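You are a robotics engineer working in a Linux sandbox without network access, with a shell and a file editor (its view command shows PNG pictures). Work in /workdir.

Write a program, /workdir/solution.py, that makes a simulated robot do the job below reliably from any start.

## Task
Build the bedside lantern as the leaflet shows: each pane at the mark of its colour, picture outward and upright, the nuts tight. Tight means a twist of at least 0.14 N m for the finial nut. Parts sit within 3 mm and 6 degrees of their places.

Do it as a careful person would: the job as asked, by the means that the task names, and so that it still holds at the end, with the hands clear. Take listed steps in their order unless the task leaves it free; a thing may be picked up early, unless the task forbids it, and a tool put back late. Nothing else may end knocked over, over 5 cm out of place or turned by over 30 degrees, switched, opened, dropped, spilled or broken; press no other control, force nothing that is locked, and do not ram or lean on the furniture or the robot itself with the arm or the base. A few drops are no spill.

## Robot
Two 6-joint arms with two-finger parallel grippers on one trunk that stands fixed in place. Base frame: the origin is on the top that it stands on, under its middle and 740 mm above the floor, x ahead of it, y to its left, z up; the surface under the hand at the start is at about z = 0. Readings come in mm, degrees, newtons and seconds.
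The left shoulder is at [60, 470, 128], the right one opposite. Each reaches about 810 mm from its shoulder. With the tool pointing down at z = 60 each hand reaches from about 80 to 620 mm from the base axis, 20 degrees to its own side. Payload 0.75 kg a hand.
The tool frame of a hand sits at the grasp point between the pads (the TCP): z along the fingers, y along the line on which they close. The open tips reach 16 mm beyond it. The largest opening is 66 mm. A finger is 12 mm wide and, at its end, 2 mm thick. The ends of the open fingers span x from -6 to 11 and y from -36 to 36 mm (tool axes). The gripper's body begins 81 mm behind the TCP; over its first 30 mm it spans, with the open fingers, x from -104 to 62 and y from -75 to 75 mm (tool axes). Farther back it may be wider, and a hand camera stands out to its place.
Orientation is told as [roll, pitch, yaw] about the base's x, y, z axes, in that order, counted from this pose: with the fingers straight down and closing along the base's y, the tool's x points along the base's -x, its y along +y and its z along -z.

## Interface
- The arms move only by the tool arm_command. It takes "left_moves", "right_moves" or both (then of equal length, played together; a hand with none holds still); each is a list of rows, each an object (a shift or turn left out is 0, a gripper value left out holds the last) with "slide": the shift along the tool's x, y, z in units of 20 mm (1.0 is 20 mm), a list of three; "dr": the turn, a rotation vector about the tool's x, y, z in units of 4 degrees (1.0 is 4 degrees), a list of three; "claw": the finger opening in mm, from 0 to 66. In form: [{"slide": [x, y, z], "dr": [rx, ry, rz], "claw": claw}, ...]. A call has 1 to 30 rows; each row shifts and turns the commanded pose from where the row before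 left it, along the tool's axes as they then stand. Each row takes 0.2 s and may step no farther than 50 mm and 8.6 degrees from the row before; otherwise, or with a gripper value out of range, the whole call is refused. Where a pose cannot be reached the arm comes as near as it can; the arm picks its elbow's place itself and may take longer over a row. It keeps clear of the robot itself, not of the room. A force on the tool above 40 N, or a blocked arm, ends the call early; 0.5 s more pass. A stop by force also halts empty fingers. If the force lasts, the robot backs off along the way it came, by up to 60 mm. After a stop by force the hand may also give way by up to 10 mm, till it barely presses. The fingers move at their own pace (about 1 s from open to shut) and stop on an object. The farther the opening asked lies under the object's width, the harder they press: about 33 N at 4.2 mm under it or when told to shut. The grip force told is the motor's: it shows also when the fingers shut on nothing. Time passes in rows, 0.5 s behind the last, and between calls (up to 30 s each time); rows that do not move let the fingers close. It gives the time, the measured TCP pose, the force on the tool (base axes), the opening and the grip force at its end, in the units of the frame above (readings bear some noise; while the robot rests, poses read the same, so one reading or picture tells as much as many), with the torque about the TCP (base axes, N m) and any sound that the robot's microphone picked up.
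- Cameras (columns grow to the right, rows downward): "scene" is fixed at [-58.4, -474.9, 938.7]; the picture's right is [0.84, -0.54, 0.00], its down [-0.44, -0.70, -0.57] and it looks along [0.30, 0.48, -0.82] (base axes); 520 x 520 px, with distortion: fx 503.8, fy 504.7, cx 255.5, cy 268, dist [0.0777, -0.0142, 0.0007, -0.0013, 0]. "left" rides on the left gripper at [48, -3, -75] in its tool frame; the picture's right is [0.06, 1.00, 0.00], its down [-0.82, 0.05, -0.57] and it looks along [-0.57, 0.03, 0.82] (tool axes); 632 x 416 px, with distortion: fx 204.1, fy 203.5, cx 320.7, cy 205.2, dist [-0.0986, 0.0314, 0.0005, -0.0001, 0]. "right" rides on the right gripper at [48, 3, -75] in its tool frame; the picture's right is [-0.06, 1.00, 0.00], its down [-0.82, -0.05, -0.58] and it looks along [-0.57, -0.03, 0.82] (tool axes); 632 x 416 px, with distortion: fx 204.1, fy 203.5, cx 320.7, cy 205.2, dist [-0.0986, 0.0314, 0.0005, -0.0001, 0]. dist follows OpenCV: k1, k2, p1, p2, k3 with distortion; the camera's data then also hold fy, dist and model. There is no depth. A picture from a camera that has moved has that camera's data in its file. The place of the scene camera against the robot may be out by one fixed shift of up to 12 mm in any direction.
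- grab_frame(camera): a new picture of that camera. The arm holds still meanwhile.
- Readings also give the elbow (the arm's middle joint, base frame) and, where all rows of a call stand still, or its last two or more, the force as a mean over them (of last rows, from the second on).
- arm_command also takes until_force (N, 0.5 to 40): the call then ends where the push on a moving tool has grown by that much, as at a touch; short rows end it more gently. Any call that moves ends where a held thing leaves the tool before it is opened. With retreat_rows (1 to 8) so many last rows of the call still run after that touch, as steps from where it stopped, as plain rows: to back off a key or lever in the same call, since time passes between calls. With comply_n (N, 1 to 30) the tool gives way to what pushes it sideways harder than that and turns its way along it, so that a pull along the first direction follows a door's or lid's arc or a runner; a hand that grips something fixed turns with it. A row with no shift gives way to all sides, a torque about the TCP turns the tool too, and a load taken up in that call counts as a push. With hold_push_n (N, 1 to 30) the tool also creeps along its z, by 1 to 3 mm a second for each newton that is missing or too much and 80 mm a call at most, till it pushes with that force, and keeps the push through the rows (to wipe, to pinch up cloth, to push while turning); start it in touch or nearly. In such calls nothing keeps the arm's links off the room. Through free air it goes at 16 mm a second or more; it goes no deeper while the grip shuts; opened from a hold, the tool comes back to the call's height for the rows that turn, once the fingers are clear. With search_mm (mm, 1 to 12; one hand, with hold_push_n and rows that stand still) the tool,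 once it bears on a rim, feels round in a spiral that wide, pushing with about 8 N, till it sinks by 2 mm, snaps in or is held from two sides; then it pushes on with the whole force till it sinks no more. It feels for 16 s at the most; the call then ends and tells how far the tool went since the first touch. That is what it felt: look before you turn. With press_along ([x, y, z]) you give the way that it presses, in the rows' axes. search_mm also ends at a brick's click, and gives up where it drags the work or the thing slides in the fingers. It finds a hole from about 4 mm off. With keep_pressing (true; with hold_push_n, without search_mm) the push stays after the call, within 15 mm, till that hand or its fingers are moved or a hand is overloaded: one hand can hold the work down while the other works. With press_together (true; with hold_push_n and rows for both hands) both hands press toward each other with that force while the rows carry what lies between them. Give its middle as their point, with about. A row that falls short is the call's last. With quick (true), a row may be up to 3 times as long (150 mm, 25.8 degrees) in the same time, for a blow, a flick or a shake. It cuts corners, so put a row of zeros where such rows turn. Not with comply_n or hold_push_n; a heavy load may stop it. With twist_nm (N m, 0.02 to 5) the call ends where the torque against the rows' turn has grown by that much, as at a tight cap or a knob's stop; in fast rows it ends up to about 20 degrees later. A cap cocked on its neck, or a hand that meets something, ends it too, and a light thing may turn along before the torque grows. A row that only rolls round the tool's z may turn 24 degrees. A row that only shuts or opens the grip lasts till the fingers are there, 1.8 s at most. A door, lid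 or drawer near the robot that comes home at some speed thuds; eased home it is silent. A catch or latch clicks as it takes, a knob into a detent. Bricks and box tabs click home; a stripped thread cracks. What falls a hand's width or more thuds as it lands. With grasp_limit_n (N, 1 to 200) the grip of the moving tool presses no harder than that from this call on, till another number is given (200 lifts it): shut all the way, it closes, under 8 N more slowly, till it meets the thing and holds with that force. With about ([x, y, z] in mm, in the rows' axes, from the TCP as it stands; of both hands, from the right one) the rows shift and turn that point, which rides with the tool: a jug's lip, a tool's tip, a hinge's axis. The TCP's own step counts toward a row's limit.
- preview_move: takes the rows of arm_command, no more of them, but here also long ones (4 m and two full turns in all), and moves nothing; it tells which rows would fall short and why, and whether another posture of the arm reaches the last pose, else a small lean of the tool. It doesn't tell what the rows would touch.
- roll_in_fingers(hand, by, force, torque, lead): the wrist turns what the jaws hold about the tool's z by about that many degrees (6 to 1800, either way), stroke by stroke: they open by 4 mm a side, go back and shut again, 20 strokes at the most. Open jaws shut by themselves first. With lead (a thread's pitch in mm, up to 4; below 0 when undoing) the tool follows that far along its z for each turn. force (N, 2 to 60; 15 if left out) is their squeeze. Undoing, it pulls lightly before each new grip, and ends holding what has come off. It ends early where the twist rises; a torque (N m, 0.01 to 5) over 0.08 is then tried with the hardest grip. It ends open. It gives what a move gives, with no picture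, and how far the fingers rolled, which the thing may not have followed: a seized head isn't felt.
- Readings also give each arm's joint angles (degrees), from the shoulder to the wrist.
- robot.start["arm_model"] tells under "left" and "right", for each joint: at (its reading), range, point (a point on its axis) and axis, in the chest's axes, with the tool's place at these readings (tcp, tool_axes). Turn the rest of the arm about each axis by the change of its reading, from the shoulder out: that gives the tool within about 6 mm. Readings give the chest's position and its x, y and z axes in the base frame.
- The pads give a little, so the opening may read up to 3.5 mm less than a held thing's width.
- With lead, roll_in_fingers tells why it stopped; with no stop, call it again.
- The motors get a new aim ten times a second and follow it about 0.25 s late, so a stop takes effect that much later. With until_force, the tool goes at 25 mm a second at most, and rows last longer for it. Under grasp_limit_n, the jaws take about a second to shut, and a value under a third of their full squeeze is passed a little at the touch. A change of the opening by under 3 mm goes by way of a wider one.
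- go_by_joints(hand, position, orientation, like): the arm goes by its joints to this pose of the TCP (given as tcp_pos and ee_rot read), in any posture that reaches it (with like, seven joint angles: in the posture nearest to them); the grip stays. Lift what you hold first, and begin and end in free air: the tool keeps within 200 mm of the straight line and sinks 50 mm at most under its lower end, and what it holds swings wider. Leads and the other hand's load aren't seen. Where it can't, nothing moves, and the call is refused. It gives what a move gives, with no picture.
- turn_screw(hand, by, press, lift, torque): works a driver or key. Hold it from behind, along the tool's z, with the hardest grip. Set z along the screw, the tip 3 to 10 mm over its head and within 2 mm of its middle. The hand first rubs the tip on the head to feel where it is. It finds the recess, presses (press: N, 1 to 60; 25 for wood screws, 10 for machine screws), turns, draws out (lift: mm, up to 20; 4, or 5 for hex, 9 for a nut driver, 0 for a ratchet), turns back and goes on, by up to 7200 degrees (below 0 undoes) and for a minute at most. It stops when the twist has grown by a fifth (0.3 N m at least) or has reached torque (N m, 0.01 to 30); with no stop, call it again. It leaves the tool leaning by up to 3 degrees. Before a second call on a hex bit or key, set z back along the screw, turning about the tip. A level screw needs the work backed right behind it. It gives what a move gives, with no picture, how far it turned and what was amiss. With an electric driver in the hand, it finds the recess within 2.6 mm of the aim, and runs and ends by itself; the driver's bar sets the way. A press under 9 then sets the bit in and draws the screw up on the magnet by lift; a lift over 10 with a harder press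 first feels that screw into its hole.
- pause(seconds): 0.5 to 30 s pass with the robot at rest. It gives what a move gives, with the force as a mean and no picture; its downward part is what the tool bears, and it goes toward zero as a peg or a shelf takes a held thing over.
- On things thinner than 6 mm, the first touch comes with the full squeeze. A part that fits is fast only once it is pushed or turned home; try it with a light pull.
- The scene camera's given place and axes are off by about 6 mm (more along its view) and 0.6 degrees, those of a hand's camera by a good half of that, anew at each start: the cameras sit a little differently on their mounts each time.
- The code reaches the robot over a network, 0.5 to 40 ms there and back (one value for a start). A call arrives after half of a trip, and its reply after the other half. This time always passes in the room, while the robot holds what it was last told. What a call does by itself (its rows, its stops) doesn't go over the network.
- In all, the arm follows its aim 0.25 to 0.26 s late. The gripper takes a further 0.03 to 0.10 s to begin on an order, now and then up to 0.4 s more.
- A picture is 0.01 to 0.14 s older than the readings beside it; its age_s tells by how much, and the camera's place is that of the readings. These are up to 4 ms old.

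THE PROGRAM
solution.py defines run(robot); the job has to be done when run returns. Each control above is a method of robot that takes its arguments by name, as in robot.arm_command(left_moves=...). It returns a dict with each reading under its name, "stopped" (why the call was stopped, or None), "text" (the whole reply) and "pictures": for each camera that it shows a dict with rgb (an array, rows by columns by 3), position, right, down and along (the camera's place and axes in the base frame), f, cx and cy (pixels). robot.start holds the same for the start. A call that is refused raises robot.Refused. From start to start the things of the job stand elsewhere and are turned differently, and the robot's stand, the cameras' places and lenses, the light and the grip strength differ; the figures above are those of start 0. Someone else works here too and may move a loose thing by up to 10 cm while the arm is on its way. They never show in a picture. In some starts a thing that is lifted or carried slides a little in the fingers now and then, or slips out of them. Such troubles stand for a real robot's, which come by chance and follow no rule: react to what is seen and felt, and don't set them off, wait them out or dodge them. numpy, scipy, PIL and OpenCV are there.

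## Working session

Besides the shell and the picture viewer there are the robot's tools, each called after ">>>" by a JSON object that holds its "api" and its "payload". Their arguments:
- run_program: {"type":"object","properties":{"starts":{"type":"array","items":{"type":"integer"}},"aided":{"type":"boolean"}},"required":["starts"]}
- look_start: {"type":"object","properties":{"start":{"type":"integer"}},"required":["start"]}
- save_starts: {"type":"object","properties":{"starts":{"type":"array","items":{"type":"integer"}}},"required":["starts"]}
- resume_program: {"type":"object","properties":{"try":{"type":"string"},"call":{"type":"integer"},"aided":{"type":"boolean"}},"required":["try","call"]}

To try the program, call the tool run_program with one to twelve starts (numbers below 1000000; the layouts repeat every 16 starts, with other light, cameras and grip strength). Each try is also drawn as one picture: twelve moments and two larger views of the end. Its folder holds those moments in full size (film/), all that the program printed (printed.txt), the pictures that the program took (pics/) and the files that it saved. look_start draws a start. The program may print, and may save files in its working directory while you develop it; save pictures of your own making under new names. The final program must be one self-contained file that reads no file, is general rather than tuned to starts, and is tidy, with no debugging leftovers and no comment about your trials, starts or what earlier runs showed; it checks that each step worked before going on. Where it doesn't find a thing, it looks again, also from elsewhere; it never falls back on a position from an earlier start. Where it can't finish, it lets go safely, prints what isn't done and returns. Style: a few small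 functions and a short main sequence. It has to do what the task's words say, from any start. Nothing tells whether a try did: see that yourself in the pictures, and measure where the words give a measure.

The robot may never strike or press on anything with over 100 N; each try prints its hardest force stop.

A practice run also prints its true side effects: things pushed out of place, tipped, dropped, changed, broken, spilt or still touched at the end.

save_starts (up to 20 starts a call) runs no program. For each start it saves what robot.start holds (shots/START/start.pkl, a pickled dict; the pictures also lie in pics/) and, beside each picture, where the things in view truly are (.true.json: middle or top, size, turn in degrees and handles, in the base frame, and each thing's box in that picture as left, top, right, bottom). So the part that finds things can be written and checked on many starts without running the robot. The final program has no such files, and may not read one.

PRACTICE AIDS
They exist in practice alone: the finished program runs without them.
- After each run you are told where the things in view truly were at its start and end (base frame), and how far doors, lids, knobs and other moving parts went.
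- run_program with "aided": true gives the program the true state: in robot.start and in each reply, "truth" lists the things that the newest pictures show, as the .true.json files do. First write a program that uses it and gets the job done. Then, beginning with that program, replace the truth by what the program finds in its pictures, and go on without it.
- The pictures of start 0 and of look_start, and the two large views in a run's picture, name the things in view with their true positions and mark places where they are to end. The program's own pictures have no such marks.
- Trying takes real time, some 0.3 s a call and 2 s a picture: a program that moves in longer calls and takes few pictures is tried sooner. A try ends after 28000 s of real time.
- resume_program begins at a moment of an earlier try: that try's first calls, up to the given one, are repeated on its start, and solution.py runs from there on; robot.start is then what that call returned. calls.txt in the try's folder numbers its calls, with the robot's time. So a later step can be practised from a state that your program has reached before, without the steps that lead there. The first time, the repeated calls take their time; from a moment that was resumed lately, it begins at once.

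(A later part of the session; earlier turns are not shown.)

View /tmp/sc0.png

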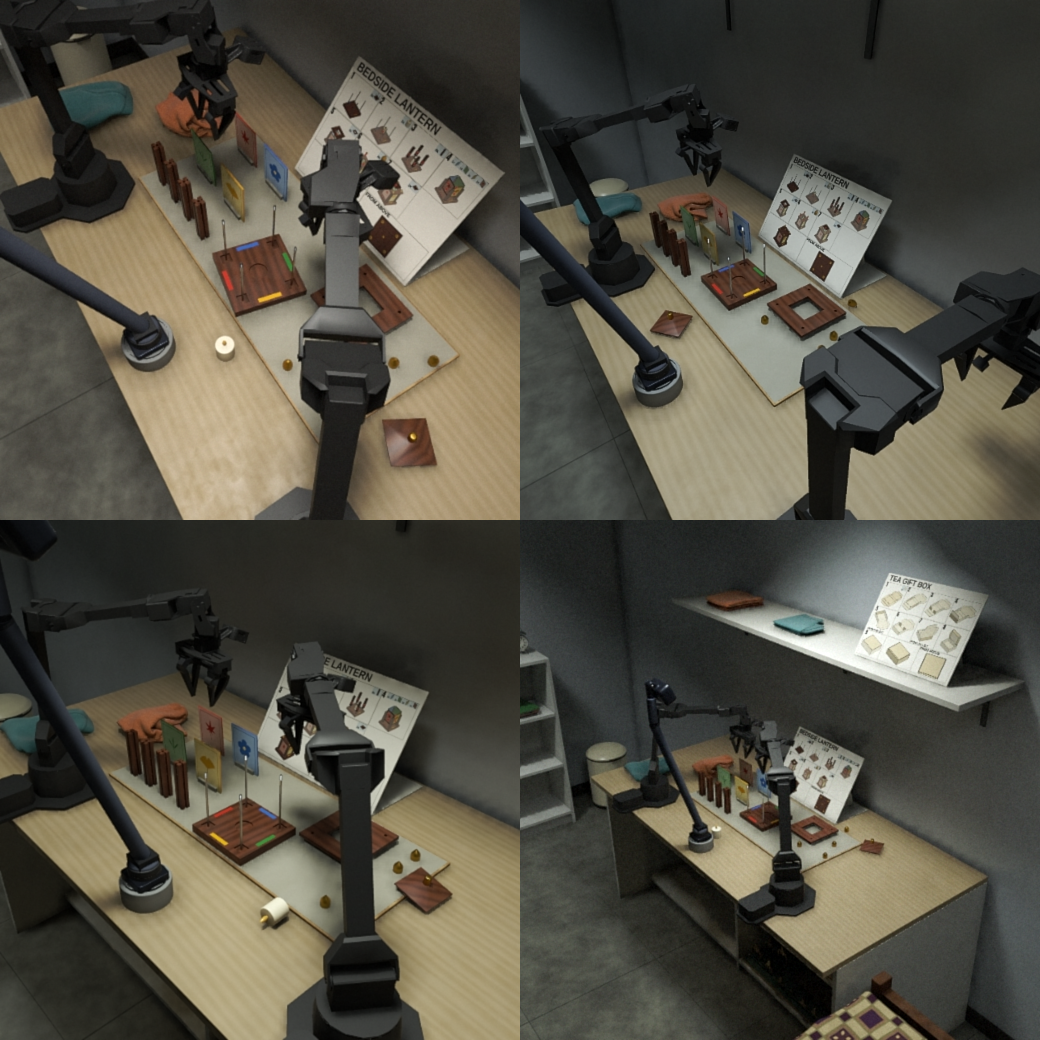

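View /tmp/sc1.png

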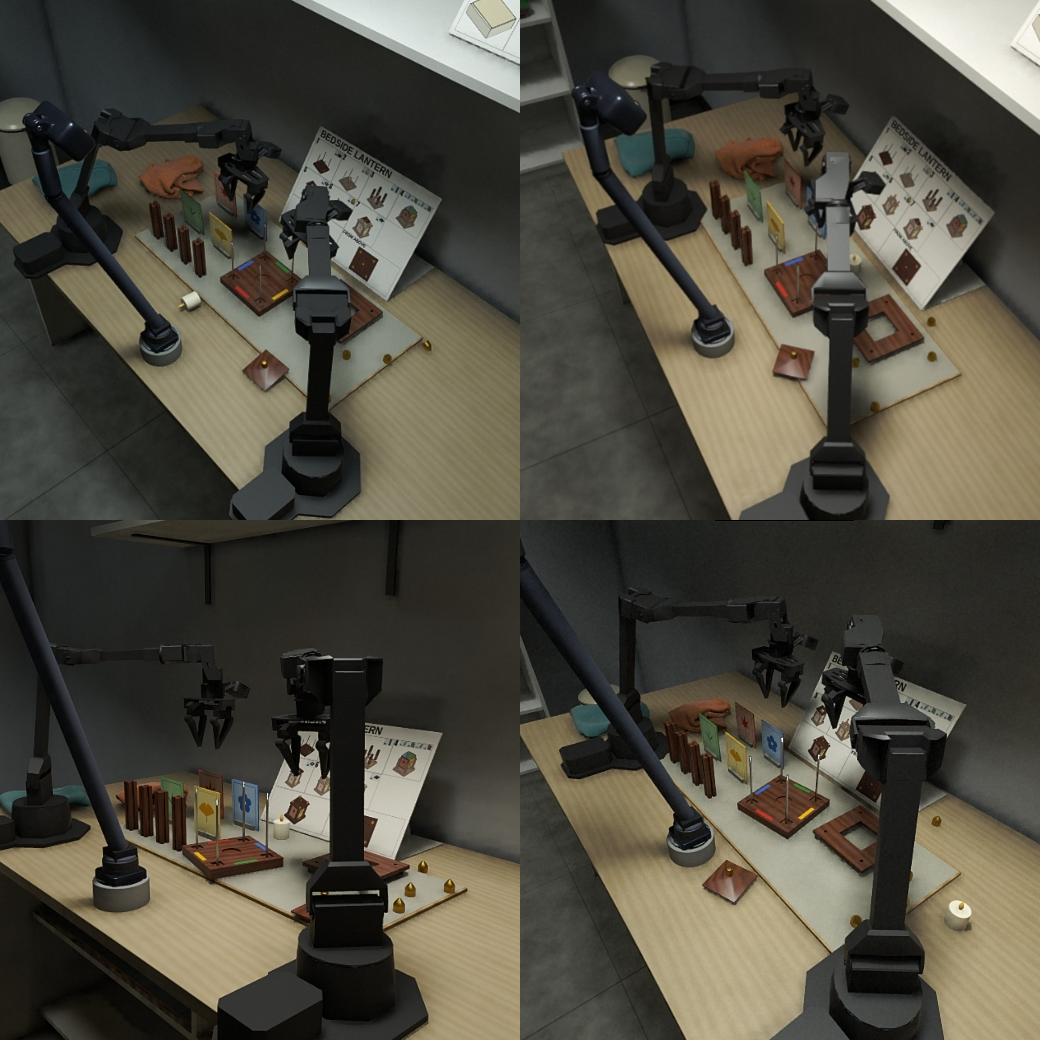

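View /tmp/sc2.png

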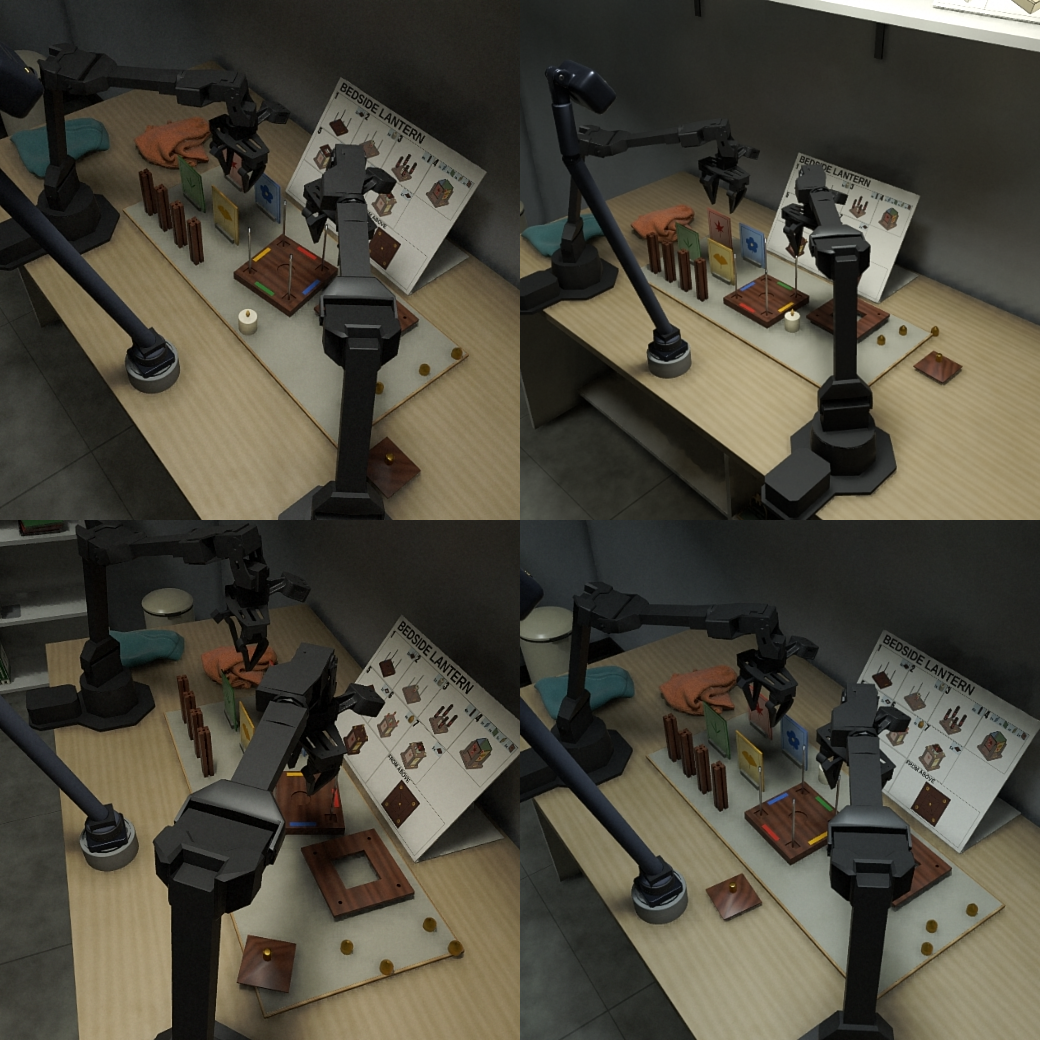

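View /tmp/sc3.png

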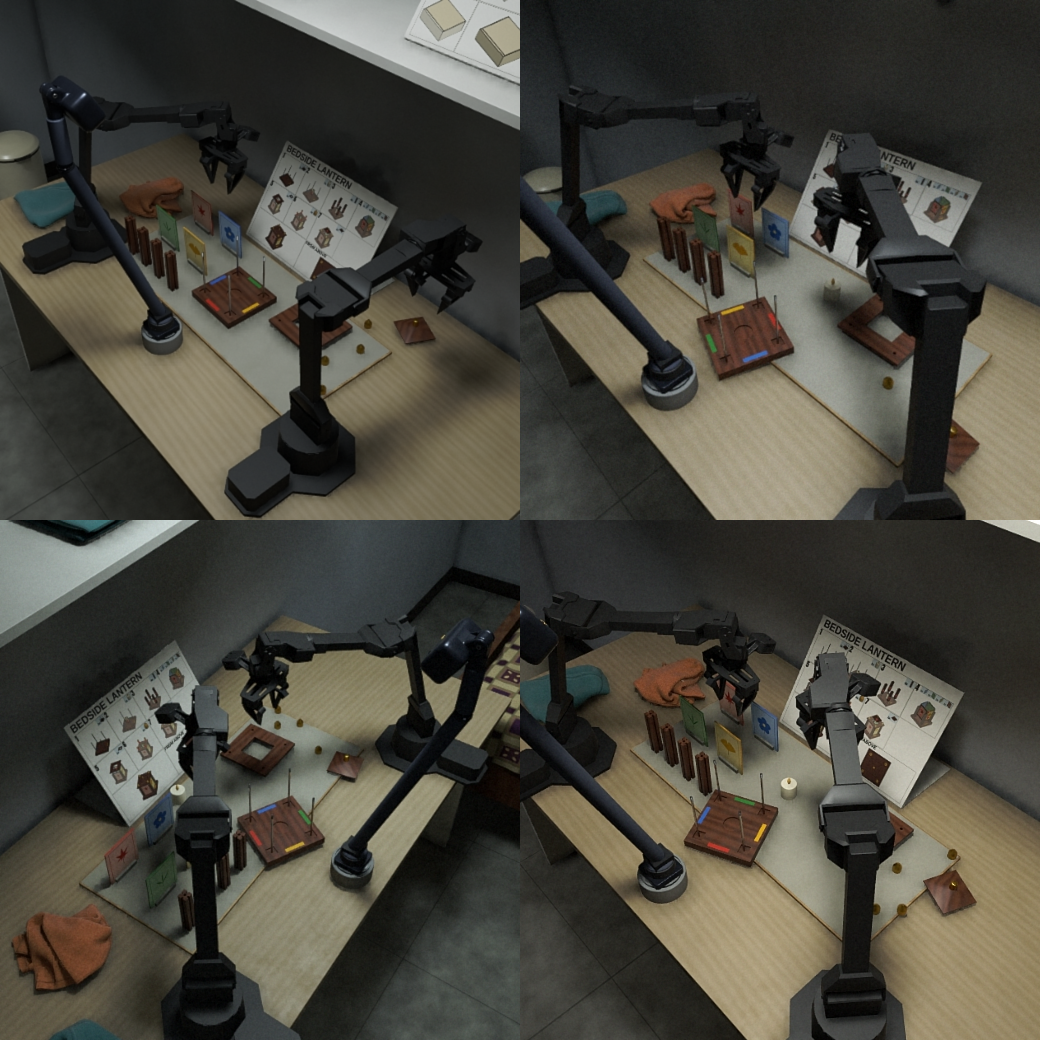

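```bash
cd /workdir; cat > solution.py <<'E'
import numpy as np, time
from scipy.spatial.transform import Rotation as Rot
R0=np.diag([-1.,1,-1])
def Rof(rpy): return Rot.from_euler('xyz',rpy,degrees=True).as_matrix()@R0
def run(robot):
    last=robot.start
    print([a for a in dir(robot) if not a.startswith('_')])
    cmd={h:(np.array(last[h+'_tcp_pos'],float),Rof(last[h+'_ee_rot'])) for h in('left','right')}
    def go(h,p,rpy,claw=None):
        p0,Ra=cmd[h]; Rb=Rof(rpy); p=np.array(p,float)
        rv=Rot.from_matrix(Ra.T@Rb).as_rotvec(degrees=True)
        n=int(max(1,np.ceil(np.linalg.norm(p-p0)/25),np.ceil(np.linalg.norm(rv)/7)))
        rows=[];R=Ra
        for i in range(n):
            r=dict(slide=list(R.T@(p-p0)/n/20),dr=list(rv/n/4))
            if claw is not None:r['claw']=claw
            rows.append(r);R=R@Rot.from_rotvec(rv/n,degrees=True).as_matrix()
        t=time.time()
        r=robot.arm_command(**{h+'_moves':rows})
        cmd[h]=(p,Rb)
        print('GO',h,p,rpy,'->',r[h+'_tcp_pos'],r[h+'_ee_rot'],r[h+'_contact_force'],r['stopped'],list(r['pictures']),r['clock'],time.time()-t)
        return r
    r=go('right',[400,-90,260],[0,0,0]); print(r['text'])
    r=go('right',[420,-70,260],[0,-20,0]); 
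    r=robot.grab_frame(camera='right');print(r['text'])
    r=go('right',[500,-30,250],[0,-25,0]); 
    r=robot.grab_frame(camera='right')
    r=go('right',[500,-110,250],[0,-25,0]); 
    r=robot.grab_frame(camera='right')
    r=go('right',[520,-110,200],[0,-20,0]); 
    r=robot.grab_frame(camera='right')
    r=go('right',[520,-30,230],[0,-20,0]); 
    r=robot.grab_frame(camera='right')
    r=go('right',[300,-150,260],[0,0,0]); 
    r=robot.pause(seconds=1);print(r['text'])
E
```

```text
(no output)
```

>>> {"api": "run_program", "payload": {"starts": [0], "aided": true}}

```text
start 0: the program ran to its end; ended at 12 s after 13 calls; force stops 0; side effects: none; picture: runs/003_start0/film.png
truly, at the start (base frame, mm): lantern base middle [273.0, 27.0, 86.0], turned -102.0 degrees; battery candle middle [123.0, -88.0, 29.0], turned -31.0 degrees; corner post middle [225.0, 190.0, 69.0], turned -90.0 degrees; corner post middle [225.0, 256.0, 69.0], turned -90.0 degrees; corner post middle [225.0, 322.0, 69.0], turned -90.0 degrees; corner post middle [225.0, 388.0, 69.0], turned -90.0 degrees; lantern pane middle [443.0, 355.0, 67.0], turned -90.0 degrees; lantern pane middle [325.0, 220.0, 67.0], turned -90.0 degrees; lantern pane middle [323.0, 355.0, 67.0], turned -90.0 degrees; lantern pane middle [443.0, 220.0, 67.0], turned -90.0 degrees; top frame middle [410.0, -155.0, 25.0], turned -90.0 degrees; lantern roof middle [315.0, -412.0, 22.0], turned -30.0 degrees; finial nut middle [210.0, -181.0, 21.0], turned 118.0 degrees; finial nut middle [241.0, -264.0, 21.0], turned 110.0 degrees; finial nut middle [388.0, -286.0, 21.0], turned -164.0 degrees; finial nut middle [456.0, -323.0, 21.0], turned 27.0 degrees
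truly, at the end (base frame, mm): lantern base middle [273.0, 27.0, 86.0], turned -102.0 degrees; battery candle middle [123.0, -88.0, 29.0], turned -31.0 degrees; corner post middle [225.0, 190.0, 69.0], turned -90.0 degrees; corner post middle [225.0, 256.0, 69.0], turned -90.0 degrees; corner post middle [225.0, 322.0, 69.0], turned -90.0 degrees; corner post middle [225.0, 388.0, 69.0], turned -90.0 degrees; lantern pane middle [443.0, 355.0, 67.0], turned -90.0 degrees; lantern pane middle [325.0, 220.0, 67.0], turned -90.0 degrees; lantern pane middle [323.0, 355.0, 67.0], turned -90.0 degrees; lantern pane middle [443.0, 220.0, 67.0], turned -90.0 degrees; top frame middle [410.0, -155.0, 25.0], turned -90.0 degrees; lantern roof middle [315.0, -412.0, 22.0], turned -30.0 degrees; finial nut middle [210.0, -181.0, 21.0], turned 118.0 degrees; finial nut middle [241.0, -264.0, 21.0], turned 110.0 degrees; finial nut middle [388.0, -286.0, 21.0], turned -164.0 degrees; finial nut middle [456.0, -323.0, 21.0], turned 27.0 degrees
 260.] [0, 0, 0] -> [396.2, -91.0, 259.9] [0.1, 0.1, -0.2] [-3.1, -3.3, -0.5] None [] 1.2 1.217545509338379
clock: 1.2
left_tcp_pos: [280.3, 215.1, 298.6]
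left_ee_rot: [0.5, 0.6, -0.2]
left_contact_force: [1.4, -1.5, 2.1]
left_moment: [0.2, 0.08, 0.03]
left_finger_gap: 66.1
left_grip_force: 0.0
left_joint angles: [49.1, -2.3, 0.0, 79.2, 0.1, 103.9, 48.9]
left_elbow: [91.0, 434.3, 430.2]
right_tcp_pos: [396.2, -91.0, 259.9]
right_ee_rot: [0.1, 0.1, -0.2]
right_contact_force: [-3.1, -3.3, -0.5]
right_moment: [0.0, -0.08, -0.07]
right_finger_gap: 66.1
right_grip_force: 0.0
right_joint angles: [48.4, 44.2, 0.0, 14.1, 0.2, 121.8, 48.6]
right_elbow: [227.1, -282.0, 302.0]
right hand out of reach, approached as far as the arm can: row 3 (row 3: the arm is stretched; short by 3.0 mm and 0.0 degrees)
right joints allow a turn about the tool's z of: [120.0, -220.0]
chest position: [0.1, 0.1, 128.0]
chest axes: [[1.0, 0.0, 0.0], [0.0, 1.0, 0.0], [0.0, 0.0, 1.0]]
GO right [420. -70. 260.] [0, -20, 0] -> [417.7, -67.3, 248.2] [-0.8, -18.9, 0.4] [9.7, 14.2, 6.0] None [] 2.3 1.1068511009216309
taken
GO right [500. -30. 250.] [0, -25, 0] -> [446.5, -56.1, 254.9] [0.4, -21.8, -0.1] [-5.3, -6.3, -2.1] None [] 3.3 1.038682222366333
GO right [ 500. -110.  250.] [0, -25, 0] -> [447.6, -133.1, 245.9] [-0.3, -21.4, -0.2] [7.8, 9.1, 4.0] None [] 4.7 1.1009447574615479
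GO right [ 520. -110.  200.] [0, -20, 0] -> [463.6, -134.0, 204.6] [0.0, -16.7, -0.2] [-5.3, -4.3, -1.6] None [] 5.8 0.979849100112915
GO right [520. -30. 230.] [0, -20, 0] -> [468.3, -70.8, 228.0] [0.3, -16.7, -0.2] [-3.0, -3.4, -0.3] None [] 7.2 1.0470631122589111
GO right [ 300. -150.  260.] [0, 0, 0] -> [250.1, -189.3, 266.1] [0.0, 2.7, 0.0] [4.3, 7.3, 2.9] None [] 10.1 3.1518304347991943
clock: 11.6
left_tcp_pos: [280.4, 215.0, 298.4]
left_ee_rot: [0.4, 0.6, -0.2]
left_contact_force: [0.4, 0.1, 1.0]
left_mean force: [0.35, -0.74, 0.79]
left_moment: [0.11, 0.04, -0.01]
left_finger_gap: 66.1
left_grip_force: 0.1
left_joint angles: [49.1, -2.4, 0.0, 79.3, 0.2, 103.8, 48.9]
left_elbow: [91.0, 434.3, 430.2]
right_tcp_pos: [249.0, -189.7, 265.9]
right_ee_rot: [-0.1, 2.9, 0.0]
right_contact_force: [4.4, 5.6, 2.9]
right_mean force: [4.12, 6.2, 2.68]
right_moment: [0.09, -0.16, -0.05]
right_finger_gap: 66.1
right_grip_force: 0.0
right_joint angles: [54.6, -2.5, 0.0, 85.8, 2.4, 98.5, 54.9]
right_elbow: [86.8, -431.9, 430.0]
chest position: [0.1, 0.1, 128.0]
chest axes: [[1.0, 0.0, 0.0], [0.0, 1.0, 0.0], [0.0, 0.0, 1.0]]
```

```bash
cd /workdir; ls -R runs/003_start0; cat runs/003_start0/calls.txt; head -5 runs/003_start0/printed.txt
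```

```text
runs/003_start0:
calls.txt
film
film.png
pics
printed.txt
solution.py

runs/003_start0/film:
00_0s.png
01_0s.png
02_6s.png
03_6s.png
04_6s.png
05_6s.png
06_12s.png
07_12s.png
08_12s.png
09_12s.png
10_12s.png
11_12s.png

runs/003_start0/pics:
000_left.json
000_left.png
000_right.json
000_right.png
000_scene.json
000_scene.png
003_right.json
003_right.png
005_right.json
005_right.png
007_right.json
007_right.png
010_right.json
010_right.png
012_right.json
012_right.png
1 1.2 s arm_command
2 2.3 s arm_command
3 2.4 s grab_frame
4 3.3 s arm_command
5 3.3 s grab_frame
6 4.7 s arm_command
7 4.7 s grab_frame
8 5.8 s arm_command
9 5.9 s grab_frame
10 7.2 s arm_command
11 7.2 s grab_frame
12 10.1 s arm_command
13 11.6 s pause
['Refused', 'start']
GO right [400. -90. 260.] [0, 0, 0] -> [396.2, -91.0, 259.9] [0.1, 0.1, -0.2] [-3.1, -3.3, -0.5] None [] 1.2 1.217545509338379
clock: 1.2
left_tcp_pos: [280.3, 215.1, 298.6]
left_ee_rot: [0.5, 0.6, -0.2]
```

View /workdir/runs/003_start0/film.png

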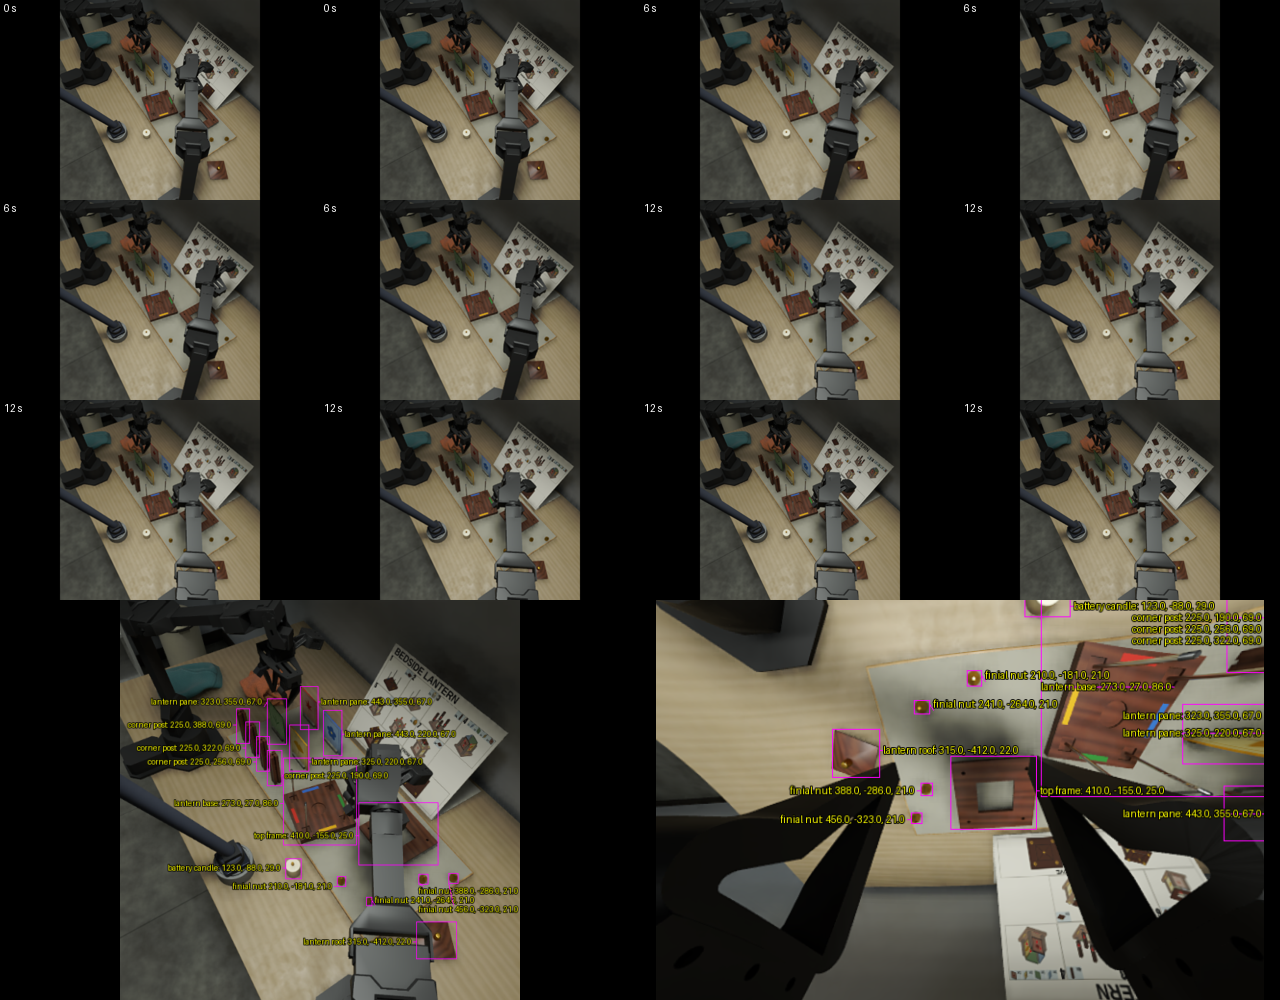

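```bash
cd /workdir; cat > /tmp/m.py <<'E'
import sys,cv2,numpy as np
# montage: m.py out cols scale [rot] files...
out,cols,sc=sys.argv[1],int(sys.argv[2]),float(sys.argv[3]); fs=sys.argv[4:]
rot=False
if fs[0]=='rot': rot=True;fs=fs[1:]
ims=[]
for f in fs:
    im=cv2.imread(f)
    if rot: im=im[::-1,::-1].copy()
    im=cv2.resize(im,None,fx=sc,fy=sc,interpolation=cv2.INTER_CUBIC if sc>1 else cv2.INTER_AREA)
    cv2.putText(im,f.split('/')[-1][:-4],(3,14),0,0.45,(0,255,255),1)
    ims.append(im)
h=max(i.shape[0] for i in ims);w=max(i.shape[1] for i in ims)
ims=[cv2.copyMakeBorder(i,0,h-i.shape[0],0,w-i.shape[1],0) for i in ims]
while len(ims)%cols: ims.append(np.zeros_like(ims[0]))
cv2.imwrite(out,np.vstack([np.hstack(ims[i:i+cols]) for i in range(0,len(ims),cols)]))
E
mkdir -p tools; cp /tmp/m.py tools/m.py; python3 tools/m.py /tmp/a.png 2 1.2 rot runs/003_start0/pics/{003,005,010,012}_right.png
```

```text
(no output)
```

View /tmp/a.png

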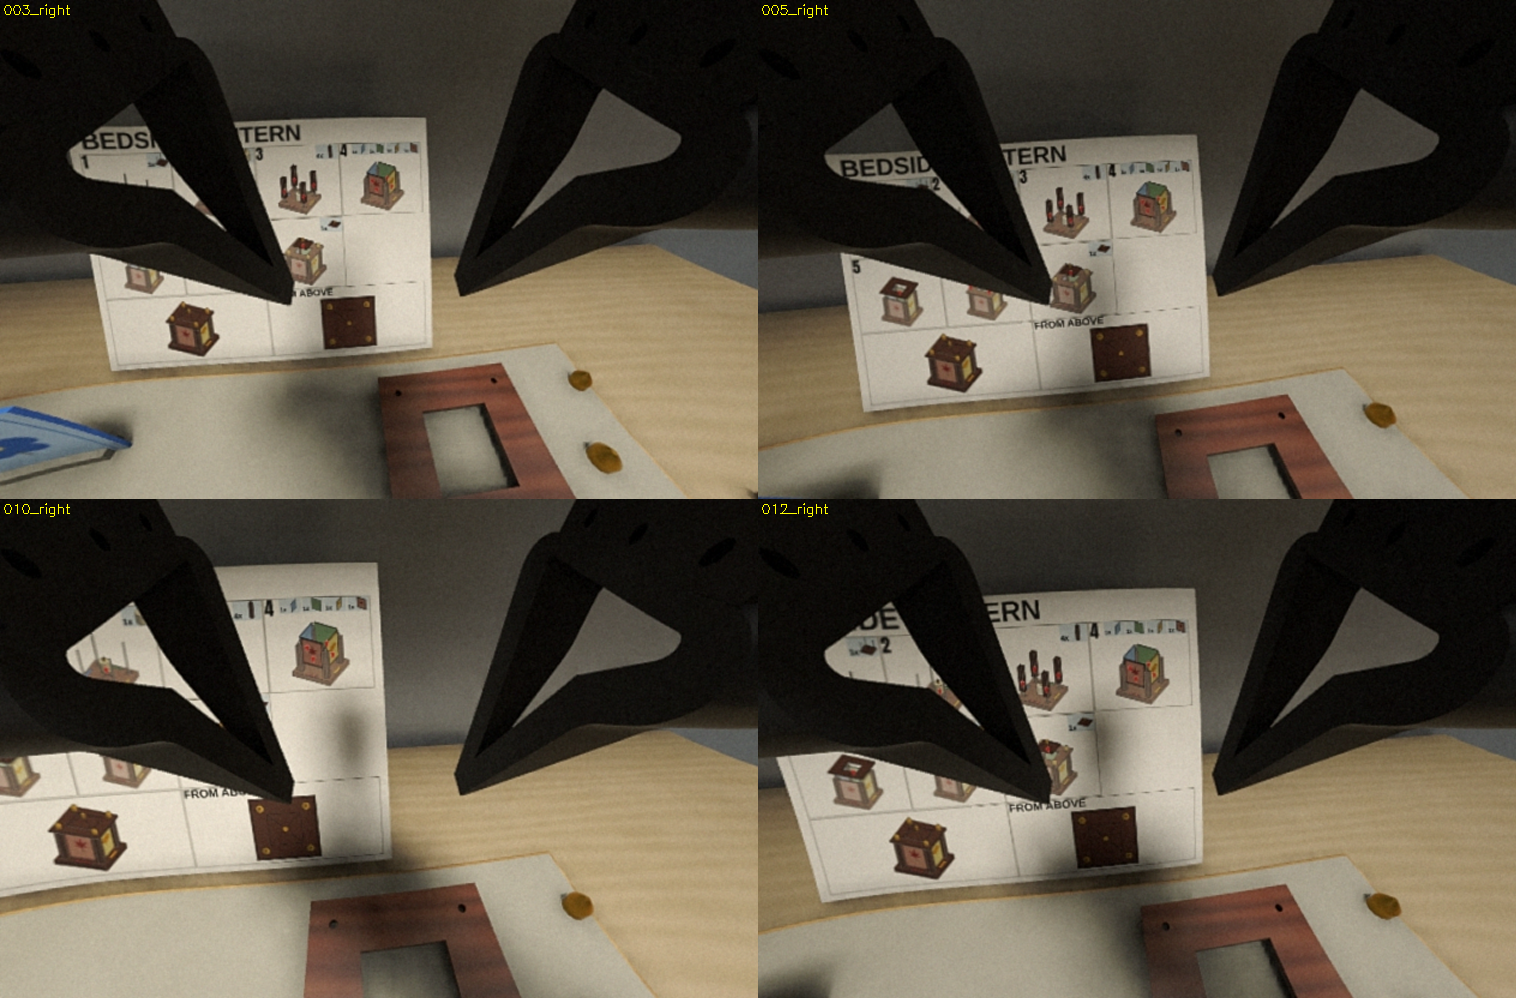

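```bash
cd /workdir; cat > kin.py <<'E'
import numpy as np
from scipy.spatial.transform import Rotation as Rot
R0=np.diag([-1.,1,-1])
SIDE={'left':1,'right':-1}
def Rof(rpy): return Rot.from_euler('xyz',rpy,degrees=True).as_matrix()@R0
def rpyof(R): return Rot.from_matrix(R@R0).as_euler('xyz',degrees=True)
def rot(ax,a):
    v=np.zeros(3); v['xyz'.index(ax)]=a
    return Rot.from_rotvec(v,degrees=True).as_matrix()
def pose(R,p):
    T=np.eye(4);T[:3,:3]=R;T[:3,3]=p;return T
UP,FO,HA,OFF=305.9,300.0,199.7,11.31
def fk(h,q):
    m=-SIDE[h]
    R=rot('z',m*q[0]); p=np.array([60,470.*SIDE[h],128])
    p=p+R@rot('y',q[1]+OFF)@[0,0,UP]
    R=R@rot('y',q[1]+q[2]); p=p+R@[0,0,FO]
    R=R@rot('z',m*q[3])@rot('y',q[4])@rot('z',m*q[5])
    return pose(R,p+R@[0,0,HA])
def ik(h,T):
    m=-SIDE[h]
    w=T[:3,3]-HA*T[:3,2]-[60,470.*SIDE[h],128]
    a=np.degrees(np.arctan2(w[1],w[0])); r=np.hypot(w[0],w[1]); d=np.linalg.norm(w)
    e=np.degrees(np.arccos(np.clip((d*d-UP**2-FO**2)/(2*UP*FO),-1,1)))
    s=np.degrees(np.arctan2(r,w[2])-np.arctan2(FO*np.sin(np.radians(e)),UP+FO*np.cos(np.radians(e))))
    W=(rot('z',a)@rot('y',s+e)).T@T[:3,:3]
    u,v,x=Rot.from_matrix(W).as_euler('ZYZ',degrees=True)
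    return np.array([m*a,s-OFF,e+OFF,m*u,v,m*x]),d
E
python3 -c "
from kin import *
import pickle
for i in (0,1,5):
  s=pickle.load(open(f'shots/{i}/start.pkl','rb'))
  for h in SIDE:
    q=np.delete(s[h+'_joint angles'],2); T=fk(h,q)
    print(q,T[:3,3].round(1),s[h+'_tcp_pos'],rpyof(T[:3,:3]).round(1),s[h+'_ee_rot'],ik(h,T)[0].round(1))
"
cat > dev.py <<'E'
import numpy as np, time, pickle
from kin import *
class Dev:
    def __init__(s,robot):
        s.r=robot; s.last=robot.start; s.cmd={h:s.read(h) for h in SIDE}; s.shots=[]
    def read(s,h): return pose(Rof(s.last[h+'_ee_rot']),s.last[h+'_tcp_pos'])
    def go(s,h,T,claw=None,step=30,quiet=False,**kw):
        A=s.cmd[h]; rv=Rot.from_matrix(A[:3,:3].T@T[:3,:3]).as_rotvec(degrees=True); d=T[:3,3]-A[:3,3]
        n=int(max(1,np.ceil(np.linalg.norm(d)/step),np.ceil(np.linalg.norm(rv)/7)))
        rows=[];R=A[:3,:3]
        for i in range(n):
            r=dict(slide=[float(v) for v in R.T@d/n/20],dr=[float(v) for v in rv/n/4])
            if claw is not None:r['claw']=claw
            rows.append(r);R=R@Rot.from_rotvec(rv/n,degrees=True).as_matrix()
        for k in range(0,n,30):
            s.last=r=s.r.arm_command(**{h+'_moves':rows[k:k+30]},**kw)
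        s.cmd[h]=T.copy(); M=s.read(h)
        if not quiet:
            print('GO',h,T[:3,3].round(1),'err',(M[:3,3]-T[:3,3]).round(1),Rot.from_matrix(M[:3,:3]@T[:3,:3].T).as_rotvec(degrees=True).round(1),'F',r[h+'_contact_force'],'q',r[h+'_joint angles'],'d',round(ik(h,T)[1]),r['stopped'],r['clock'], [l for l in r['text'].split('\n') if 'reach' in l])
        return r
    def snap(s,c,tag=''):
        r=s.r.grab_frame(camera=c); p=r['pictures'][c]
        s.shots.append(dict(cam=c,tag=tag,pic=p,last={k:v for k,v in s.last.items() if k not in('pictures','text','truth')},truth=r.get('truth')))
        return p
    def save(s): pickle.dump(s.shots,open('shots.pkl','wb'))
def aim(h,cam,target,up=None):
    """tool pose that puts the camera at cam, looking at target"""
    cam=np.array(cam,float); z=np.array(target,float)-cam; z/=np.linalg.norm(z)
    if up is None: up=np.r_[z[:2],0]+[0,0,0.5]
    d=np.array(up,float); d=d-z*(d@z); d/=np.linalg.norm(d); x=np.cross(d,z)
    sg=SIDE[h]
    C=np.array([[0.06*sg,1,0],[-0.82,0.05*sg,-0.57],[-0.57,0.03*sg,0.82]]).T
    u,_,vt=np.linalg.svd(C);C=u@vt
    R=np.c_[x,d,z]@C.T
    return pose(R,cam-R@[48,-3*sg,-75])
E
cat > solution.py <<'E'
import sys,os; sys.path.insert(0,'/workdir')
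from dev import *
def run(robot):
    print(os.getcwd(), os.cpu_count())
    D=Dev(robot); h='right'
    T=pose(Rof([0,0,0]),[320,-150,200]); D.go(h,T)
    for k in range(2): D.go(h,T)
    for ax in range(3):
        for st in [1]*8+[-1]*8:
            T=T.copy();T[ax,3]+=st; r=D.go(h,T,quiet=True); print(ax,st,T[:3,3],r[h+'_tcp_pos'],r[h+'_ee_rot'],r[h+'_contact_force'],r['clock'])
    D.go(h,pose(Rof([0,0,0]),[300,-300,220]))
    h='left'
    def d(p,rpy): D.go(h,pose(Rof(rpy),p)); D.snap(h)
    d([250,190,190],[0,0,0]); d([262,192,150],[0,10,0])
    d([290,220,170],[0,-10,0]); d([400,220,170],[0,-10,0]); d([400,355,170],[0,-10,0]); d([290,355,170],[0,-10,0])
    d([290,290,200],[0,0,0])
    d([420,290,180],[0,0,-150]);d([400,230,160],[0,0,-170])
    d([300,200,220],[0,0,-90]);d([290,60,200],[0,0,-60])
    D.save()
E
```

```text
[ 49.1  -2.3  79.2   0.  103.9  48.9] [280.9 215.  298.4] [280.4, 215.4, 298.6] [ 0.6  0.5 -0.2] [0.6, 0.5, -0.2] [ 49.1  -2.3  79.2   0.  103.9  48.9]
[ 53.4  24.2  56.3   0.  100.5  53.2] [340.3 -92.6 226.9] [339.7, -92.7, 227.1] [-0.8  0.6  0.2] [-0.8, 0.6, 0.3] [ 53.4  24.2  56.3   0.  100.5  53.2]
[ 36.  -11.9  85.1   0.2 107.7  36. ] [286.9 304.3 320.9] [286.5, 304.4, 321.1] [ 0.4  0.8 -0.1] [0.3, 0.7, -0.1] [ 36.  -11.9  85.1   0.2 107.7  36. ]
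[ 0.1 -3.8 99.2 -0.1 85.4  0. ] [ 395.9 -469.8  203.4] [395.4, -469.9, 203.6] [-0.1  0.8  0.1] [-0.1, 0.8, 0.0] [ 0.1 -3.8 99.2 -0.1 85.4  0. ]
[34.8  3.9 80.6  0.  96.4 34.6] [368.5 255.6 252.3] [368.0, 255.8, 252.7] [ 0.5  0.7 -0.2] [0.4, 0.6, -0.1] [34.8  3.9 80.6  0.  96.4 34.6]
[ 62.2  31.8  36.3   0.  112.8  61.9] [285.9 -41.6 263.5] [285.5, -41.8, 263.4] [-0.8  0.4  0.3] [-0.9, 0.4, 0.3] [ 62.2  31.8  36.3   0.  112.8  61.9]
```

>>> {"api": "run_program", "payload": {"starts": [0], "aided": true}}

```text
start 0: the program ran to its end; ended at 60 s after 74 calls; force stops 0; side effects: none; picture: runs/004_start0/film.png
truly, at the start (base frame, mm): lantern base middle [273.0, 27.0, 86.0], turned -102.0 degrees; battery candle middle [123.0, -88.0, 29.0], turned -31.0 degrees; corner post middle [225.0, 190.0, 69.0], turned -90.0 degrees; corner post middle [225.0, 256.0, 69.0], turned -90.0 degrees; corner post middle [225.0, 322.0, 69.0], turned -90.0 degrees; corner post middle [225.0, 388.0, 69.0], turned -90.0 degrees; lantern pane middle [443.0, 355.0, 67.0], turned -90.0 degrees; lantern pane middle [325.0, 220.0, 67.0], turned -90.0 degrees; lantern pane middle [323.0, 355.0, 67.0], turned -90.0 degrees; lantern pane middle [443.0, 220.0, 67.0], turned -90.0 degrees; top frame middle [410.0, -155.0, 25.0], turned -90.0 degrees; lantern roof middle [315.0, -412.0, 22.0], turned -30.0 degrees; finial nut middle [210.0, -181.0, 21.0], turned 118.0 degrees; finial nut middle [241.0, -264.0, 21.0], turned 110.0 degrees; finial nut middle [388.0, -286.0, 21.0], turned -164.0 degrees; finial nut middle [456.0, -323.0, 21.0], turned 27.0 degrees
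truly, at the end (base frame, mm): lantern base middle [273.0, 27.0, 86.0], turned -102.0 degrees; battery candle middle [123.0, -88.0, 29.0], turned -31.0 degrees; corner post middle [225.0, 190.0, 69.0], turned -90.0 degrees; corner post middle [225.0, 256.0, 69.0], turned -90.0 degrees; corner post middle [225.0, 322.0, 69.0], turned -90.0 degrees; corner post middle [225.0, 388.0, 69.0], turned -90.0 degrees; lantern pane middle [443.0, 355.0, 67.0], turned -90.0 degrees; lantern pane middle [325.0, 220.0, 67.0], turned -90.0 degrees; lantern pane middle [323.0, 355.0, 67.0], turned -90.0 degrees; lantern pane middle [443.0, 220.0, 67.0], turned -90.0 degrees; top frame middle [410.0, -155.0, 25.0], turned -90.0 degrees; lantern roof middle [315.0, -412.0, 22.0], turned -30.0 degrees; finial nut middle [210.0, -181.0, 21.0], turned 118.0 degrees; finial nut middle [241.0, -264.0, 21.0], turned 110.0 degrees; finial nut middle [388.0, -286.0, 21.0], turned -164.0 degrees; finial nut middle [456.0, -323.0, 21.0], turned 27.0 degrees
08.] [318.9, -150.0, 201.8] [-0.7, 0.5, 0.1] [-1.2, -1.2, -3.6] 32.2
2 -1 [ 320. -150.  207.] [319.0, -149.9, 202.1] [-0.7, 0.5, 0.1] [-1.3, -1.6, -3.9] 33.0
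2 -1 [ 320. -150.  206.] [319.2, -149.6, 202.3] [-0.6, 0.4, 0.1] [2.8, 2.6, -0.1] 33.7
2 -1 [ 320. -150.  205.] [320.0, -148.8, 202.1] [-0.4, 0.2, 0.1] [3.7, 4.0, 1.6] 34.5
2 -1 [ 320. -150.  204.] [319.9, -148.8, 202.2] [-0.3, 0.2, 0.1] [4.1, 3.5, 1.5] 35.2
2 -1 [ 320. -150.  203.] [320.0, -148.5, 201.2] [-0.2, 0.1, 0.1] [4.3, 5.9, 2.1] 35.9
2 -1 [ 320. -150.  202.] [320.0, -148.7, 199.7] [-0.3, 0.1, 0.1] [5.0, 6.1, 2.5] 36.7
2 -1 [ 320. -150.  201.] [320.0, -148.8, 199.2] [-0.3, 0.1, 0.1] [4.4, 7.4, 2.8] 37.4
2 -1 [ 320. -150.  200.] [320.0, -148.6, 198.7] [-0.2, 0.0, 0.1] [3.5, 5.0, 2.3] 38.1
GO right [ 300. -300.  220.] err [ 0.5  2.3 -1.8] [ 0.5 -0.1 -0.1] F [5.1, 3.8, 2.3] q [35.3, -12.2, 0.0, 105.3, 0.4, 86.6, 35.4] d 414 None 39.9 []
GO left [250. 190. 190.] err [-1.1 -0.1  1.3] [-0.1  0.  -0.1] F [1.6, -2.2, 3.4] q [56.0, -3.7, 0.0, 101.4, 0.1, 82.2, 55.8] d 428 None 41.2 []
GO left [262. 192. 150.] err [-1.1 -0.7  2.6] [-0.4 -0.6  0.1] F [0.7, -0.8, 3.7] q [49.9, 2.5, 0.0, 102.1, 7.5, 81.3, 48.3] d 426 None 42.2 []
GO left [290. 220. 170.] err [ 0.5 -0.9 -2.6] [0.1 0.7 0.1] F [4.6, -5.8, 1.2] q [51.7, -6.0, 0.0, 109.1, -7.7, 71.4, 53.9] d 397 None 43.4 []
GO left [400. 220. 170.] err [-2.4  1.2 -0.4] [-0.2  0.2  0.1] F [-6.1, 5.5, -3.1] q [39.2, 7.2, 0.0, 92.7, -6.3, 72.4, 40.7] d 461 None 44.9 []
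GO left [400. 355. 170.] err [ 1.2 -0.4 -3.7] [-0.1  0.8  0.1] F [6.0, -2.6, 1.1] q [20.4, -4.1, 0.0, 107.3, -3.4, 68.3, 21.5] d 404 None 46.5 []
GO left [290. 355. 170.] err [ 5.2 -2.5 -0.3] [-0.6 -0.1 -0. ] F [4.4, -2.8, 0.7] q [30.0, -23.0, 0.0, 124.8, -4.8, 69.4, 31.3] d 329 None 47.8 []
GO left [290. 290. 200.] err [-0.3  0.5 -0.1] [-0.1 -0.2 -0.1] F [-3.7, 3.7, -2.3] q [38.0, -12.6, 0.0, 109.1, 0.0, 83.3, 37.9] d 399 None 49.0 []
GO left [420. 290. 180.] err [-3.   1.6 -1. ] [-0.   0.4  0.3] F [-5.6, 3.2, -2.8] q [26.4, 8.4, 0.0, 88.8, 0.2, 83.2, -123.3] d 475 None 54.0 []
GO left [400. 230. 160.] err [-3.7  0.5 -1.2] [0.2 0.6 0.5] F [-5.3, 4.0, -2.5] q [35.3, 11.7, 0.0, 88.0, 0.2, 80.8, -134.3] d 476 None 55.2 []
GO left [300. 200. 220.] err [ 2.7 -0.3 -3.7] [0.3 0.3 0. ] F [4.8, -5.0, 0.5] q [48.0, 1.0, 0.0, 91.0, 0.0, 88.4, -42.0] d 464 None 58.1 []
GO left [290.  60. 200.] err [1.1 2.7 0. ] [ 0.1 -0.3  0. ] F [-4.9, 9.0, -3.6] q [60.6, 22.2, 0.0, 64.6, -0.3, 93.1, 0.5] d 543 None 59.7 []
```

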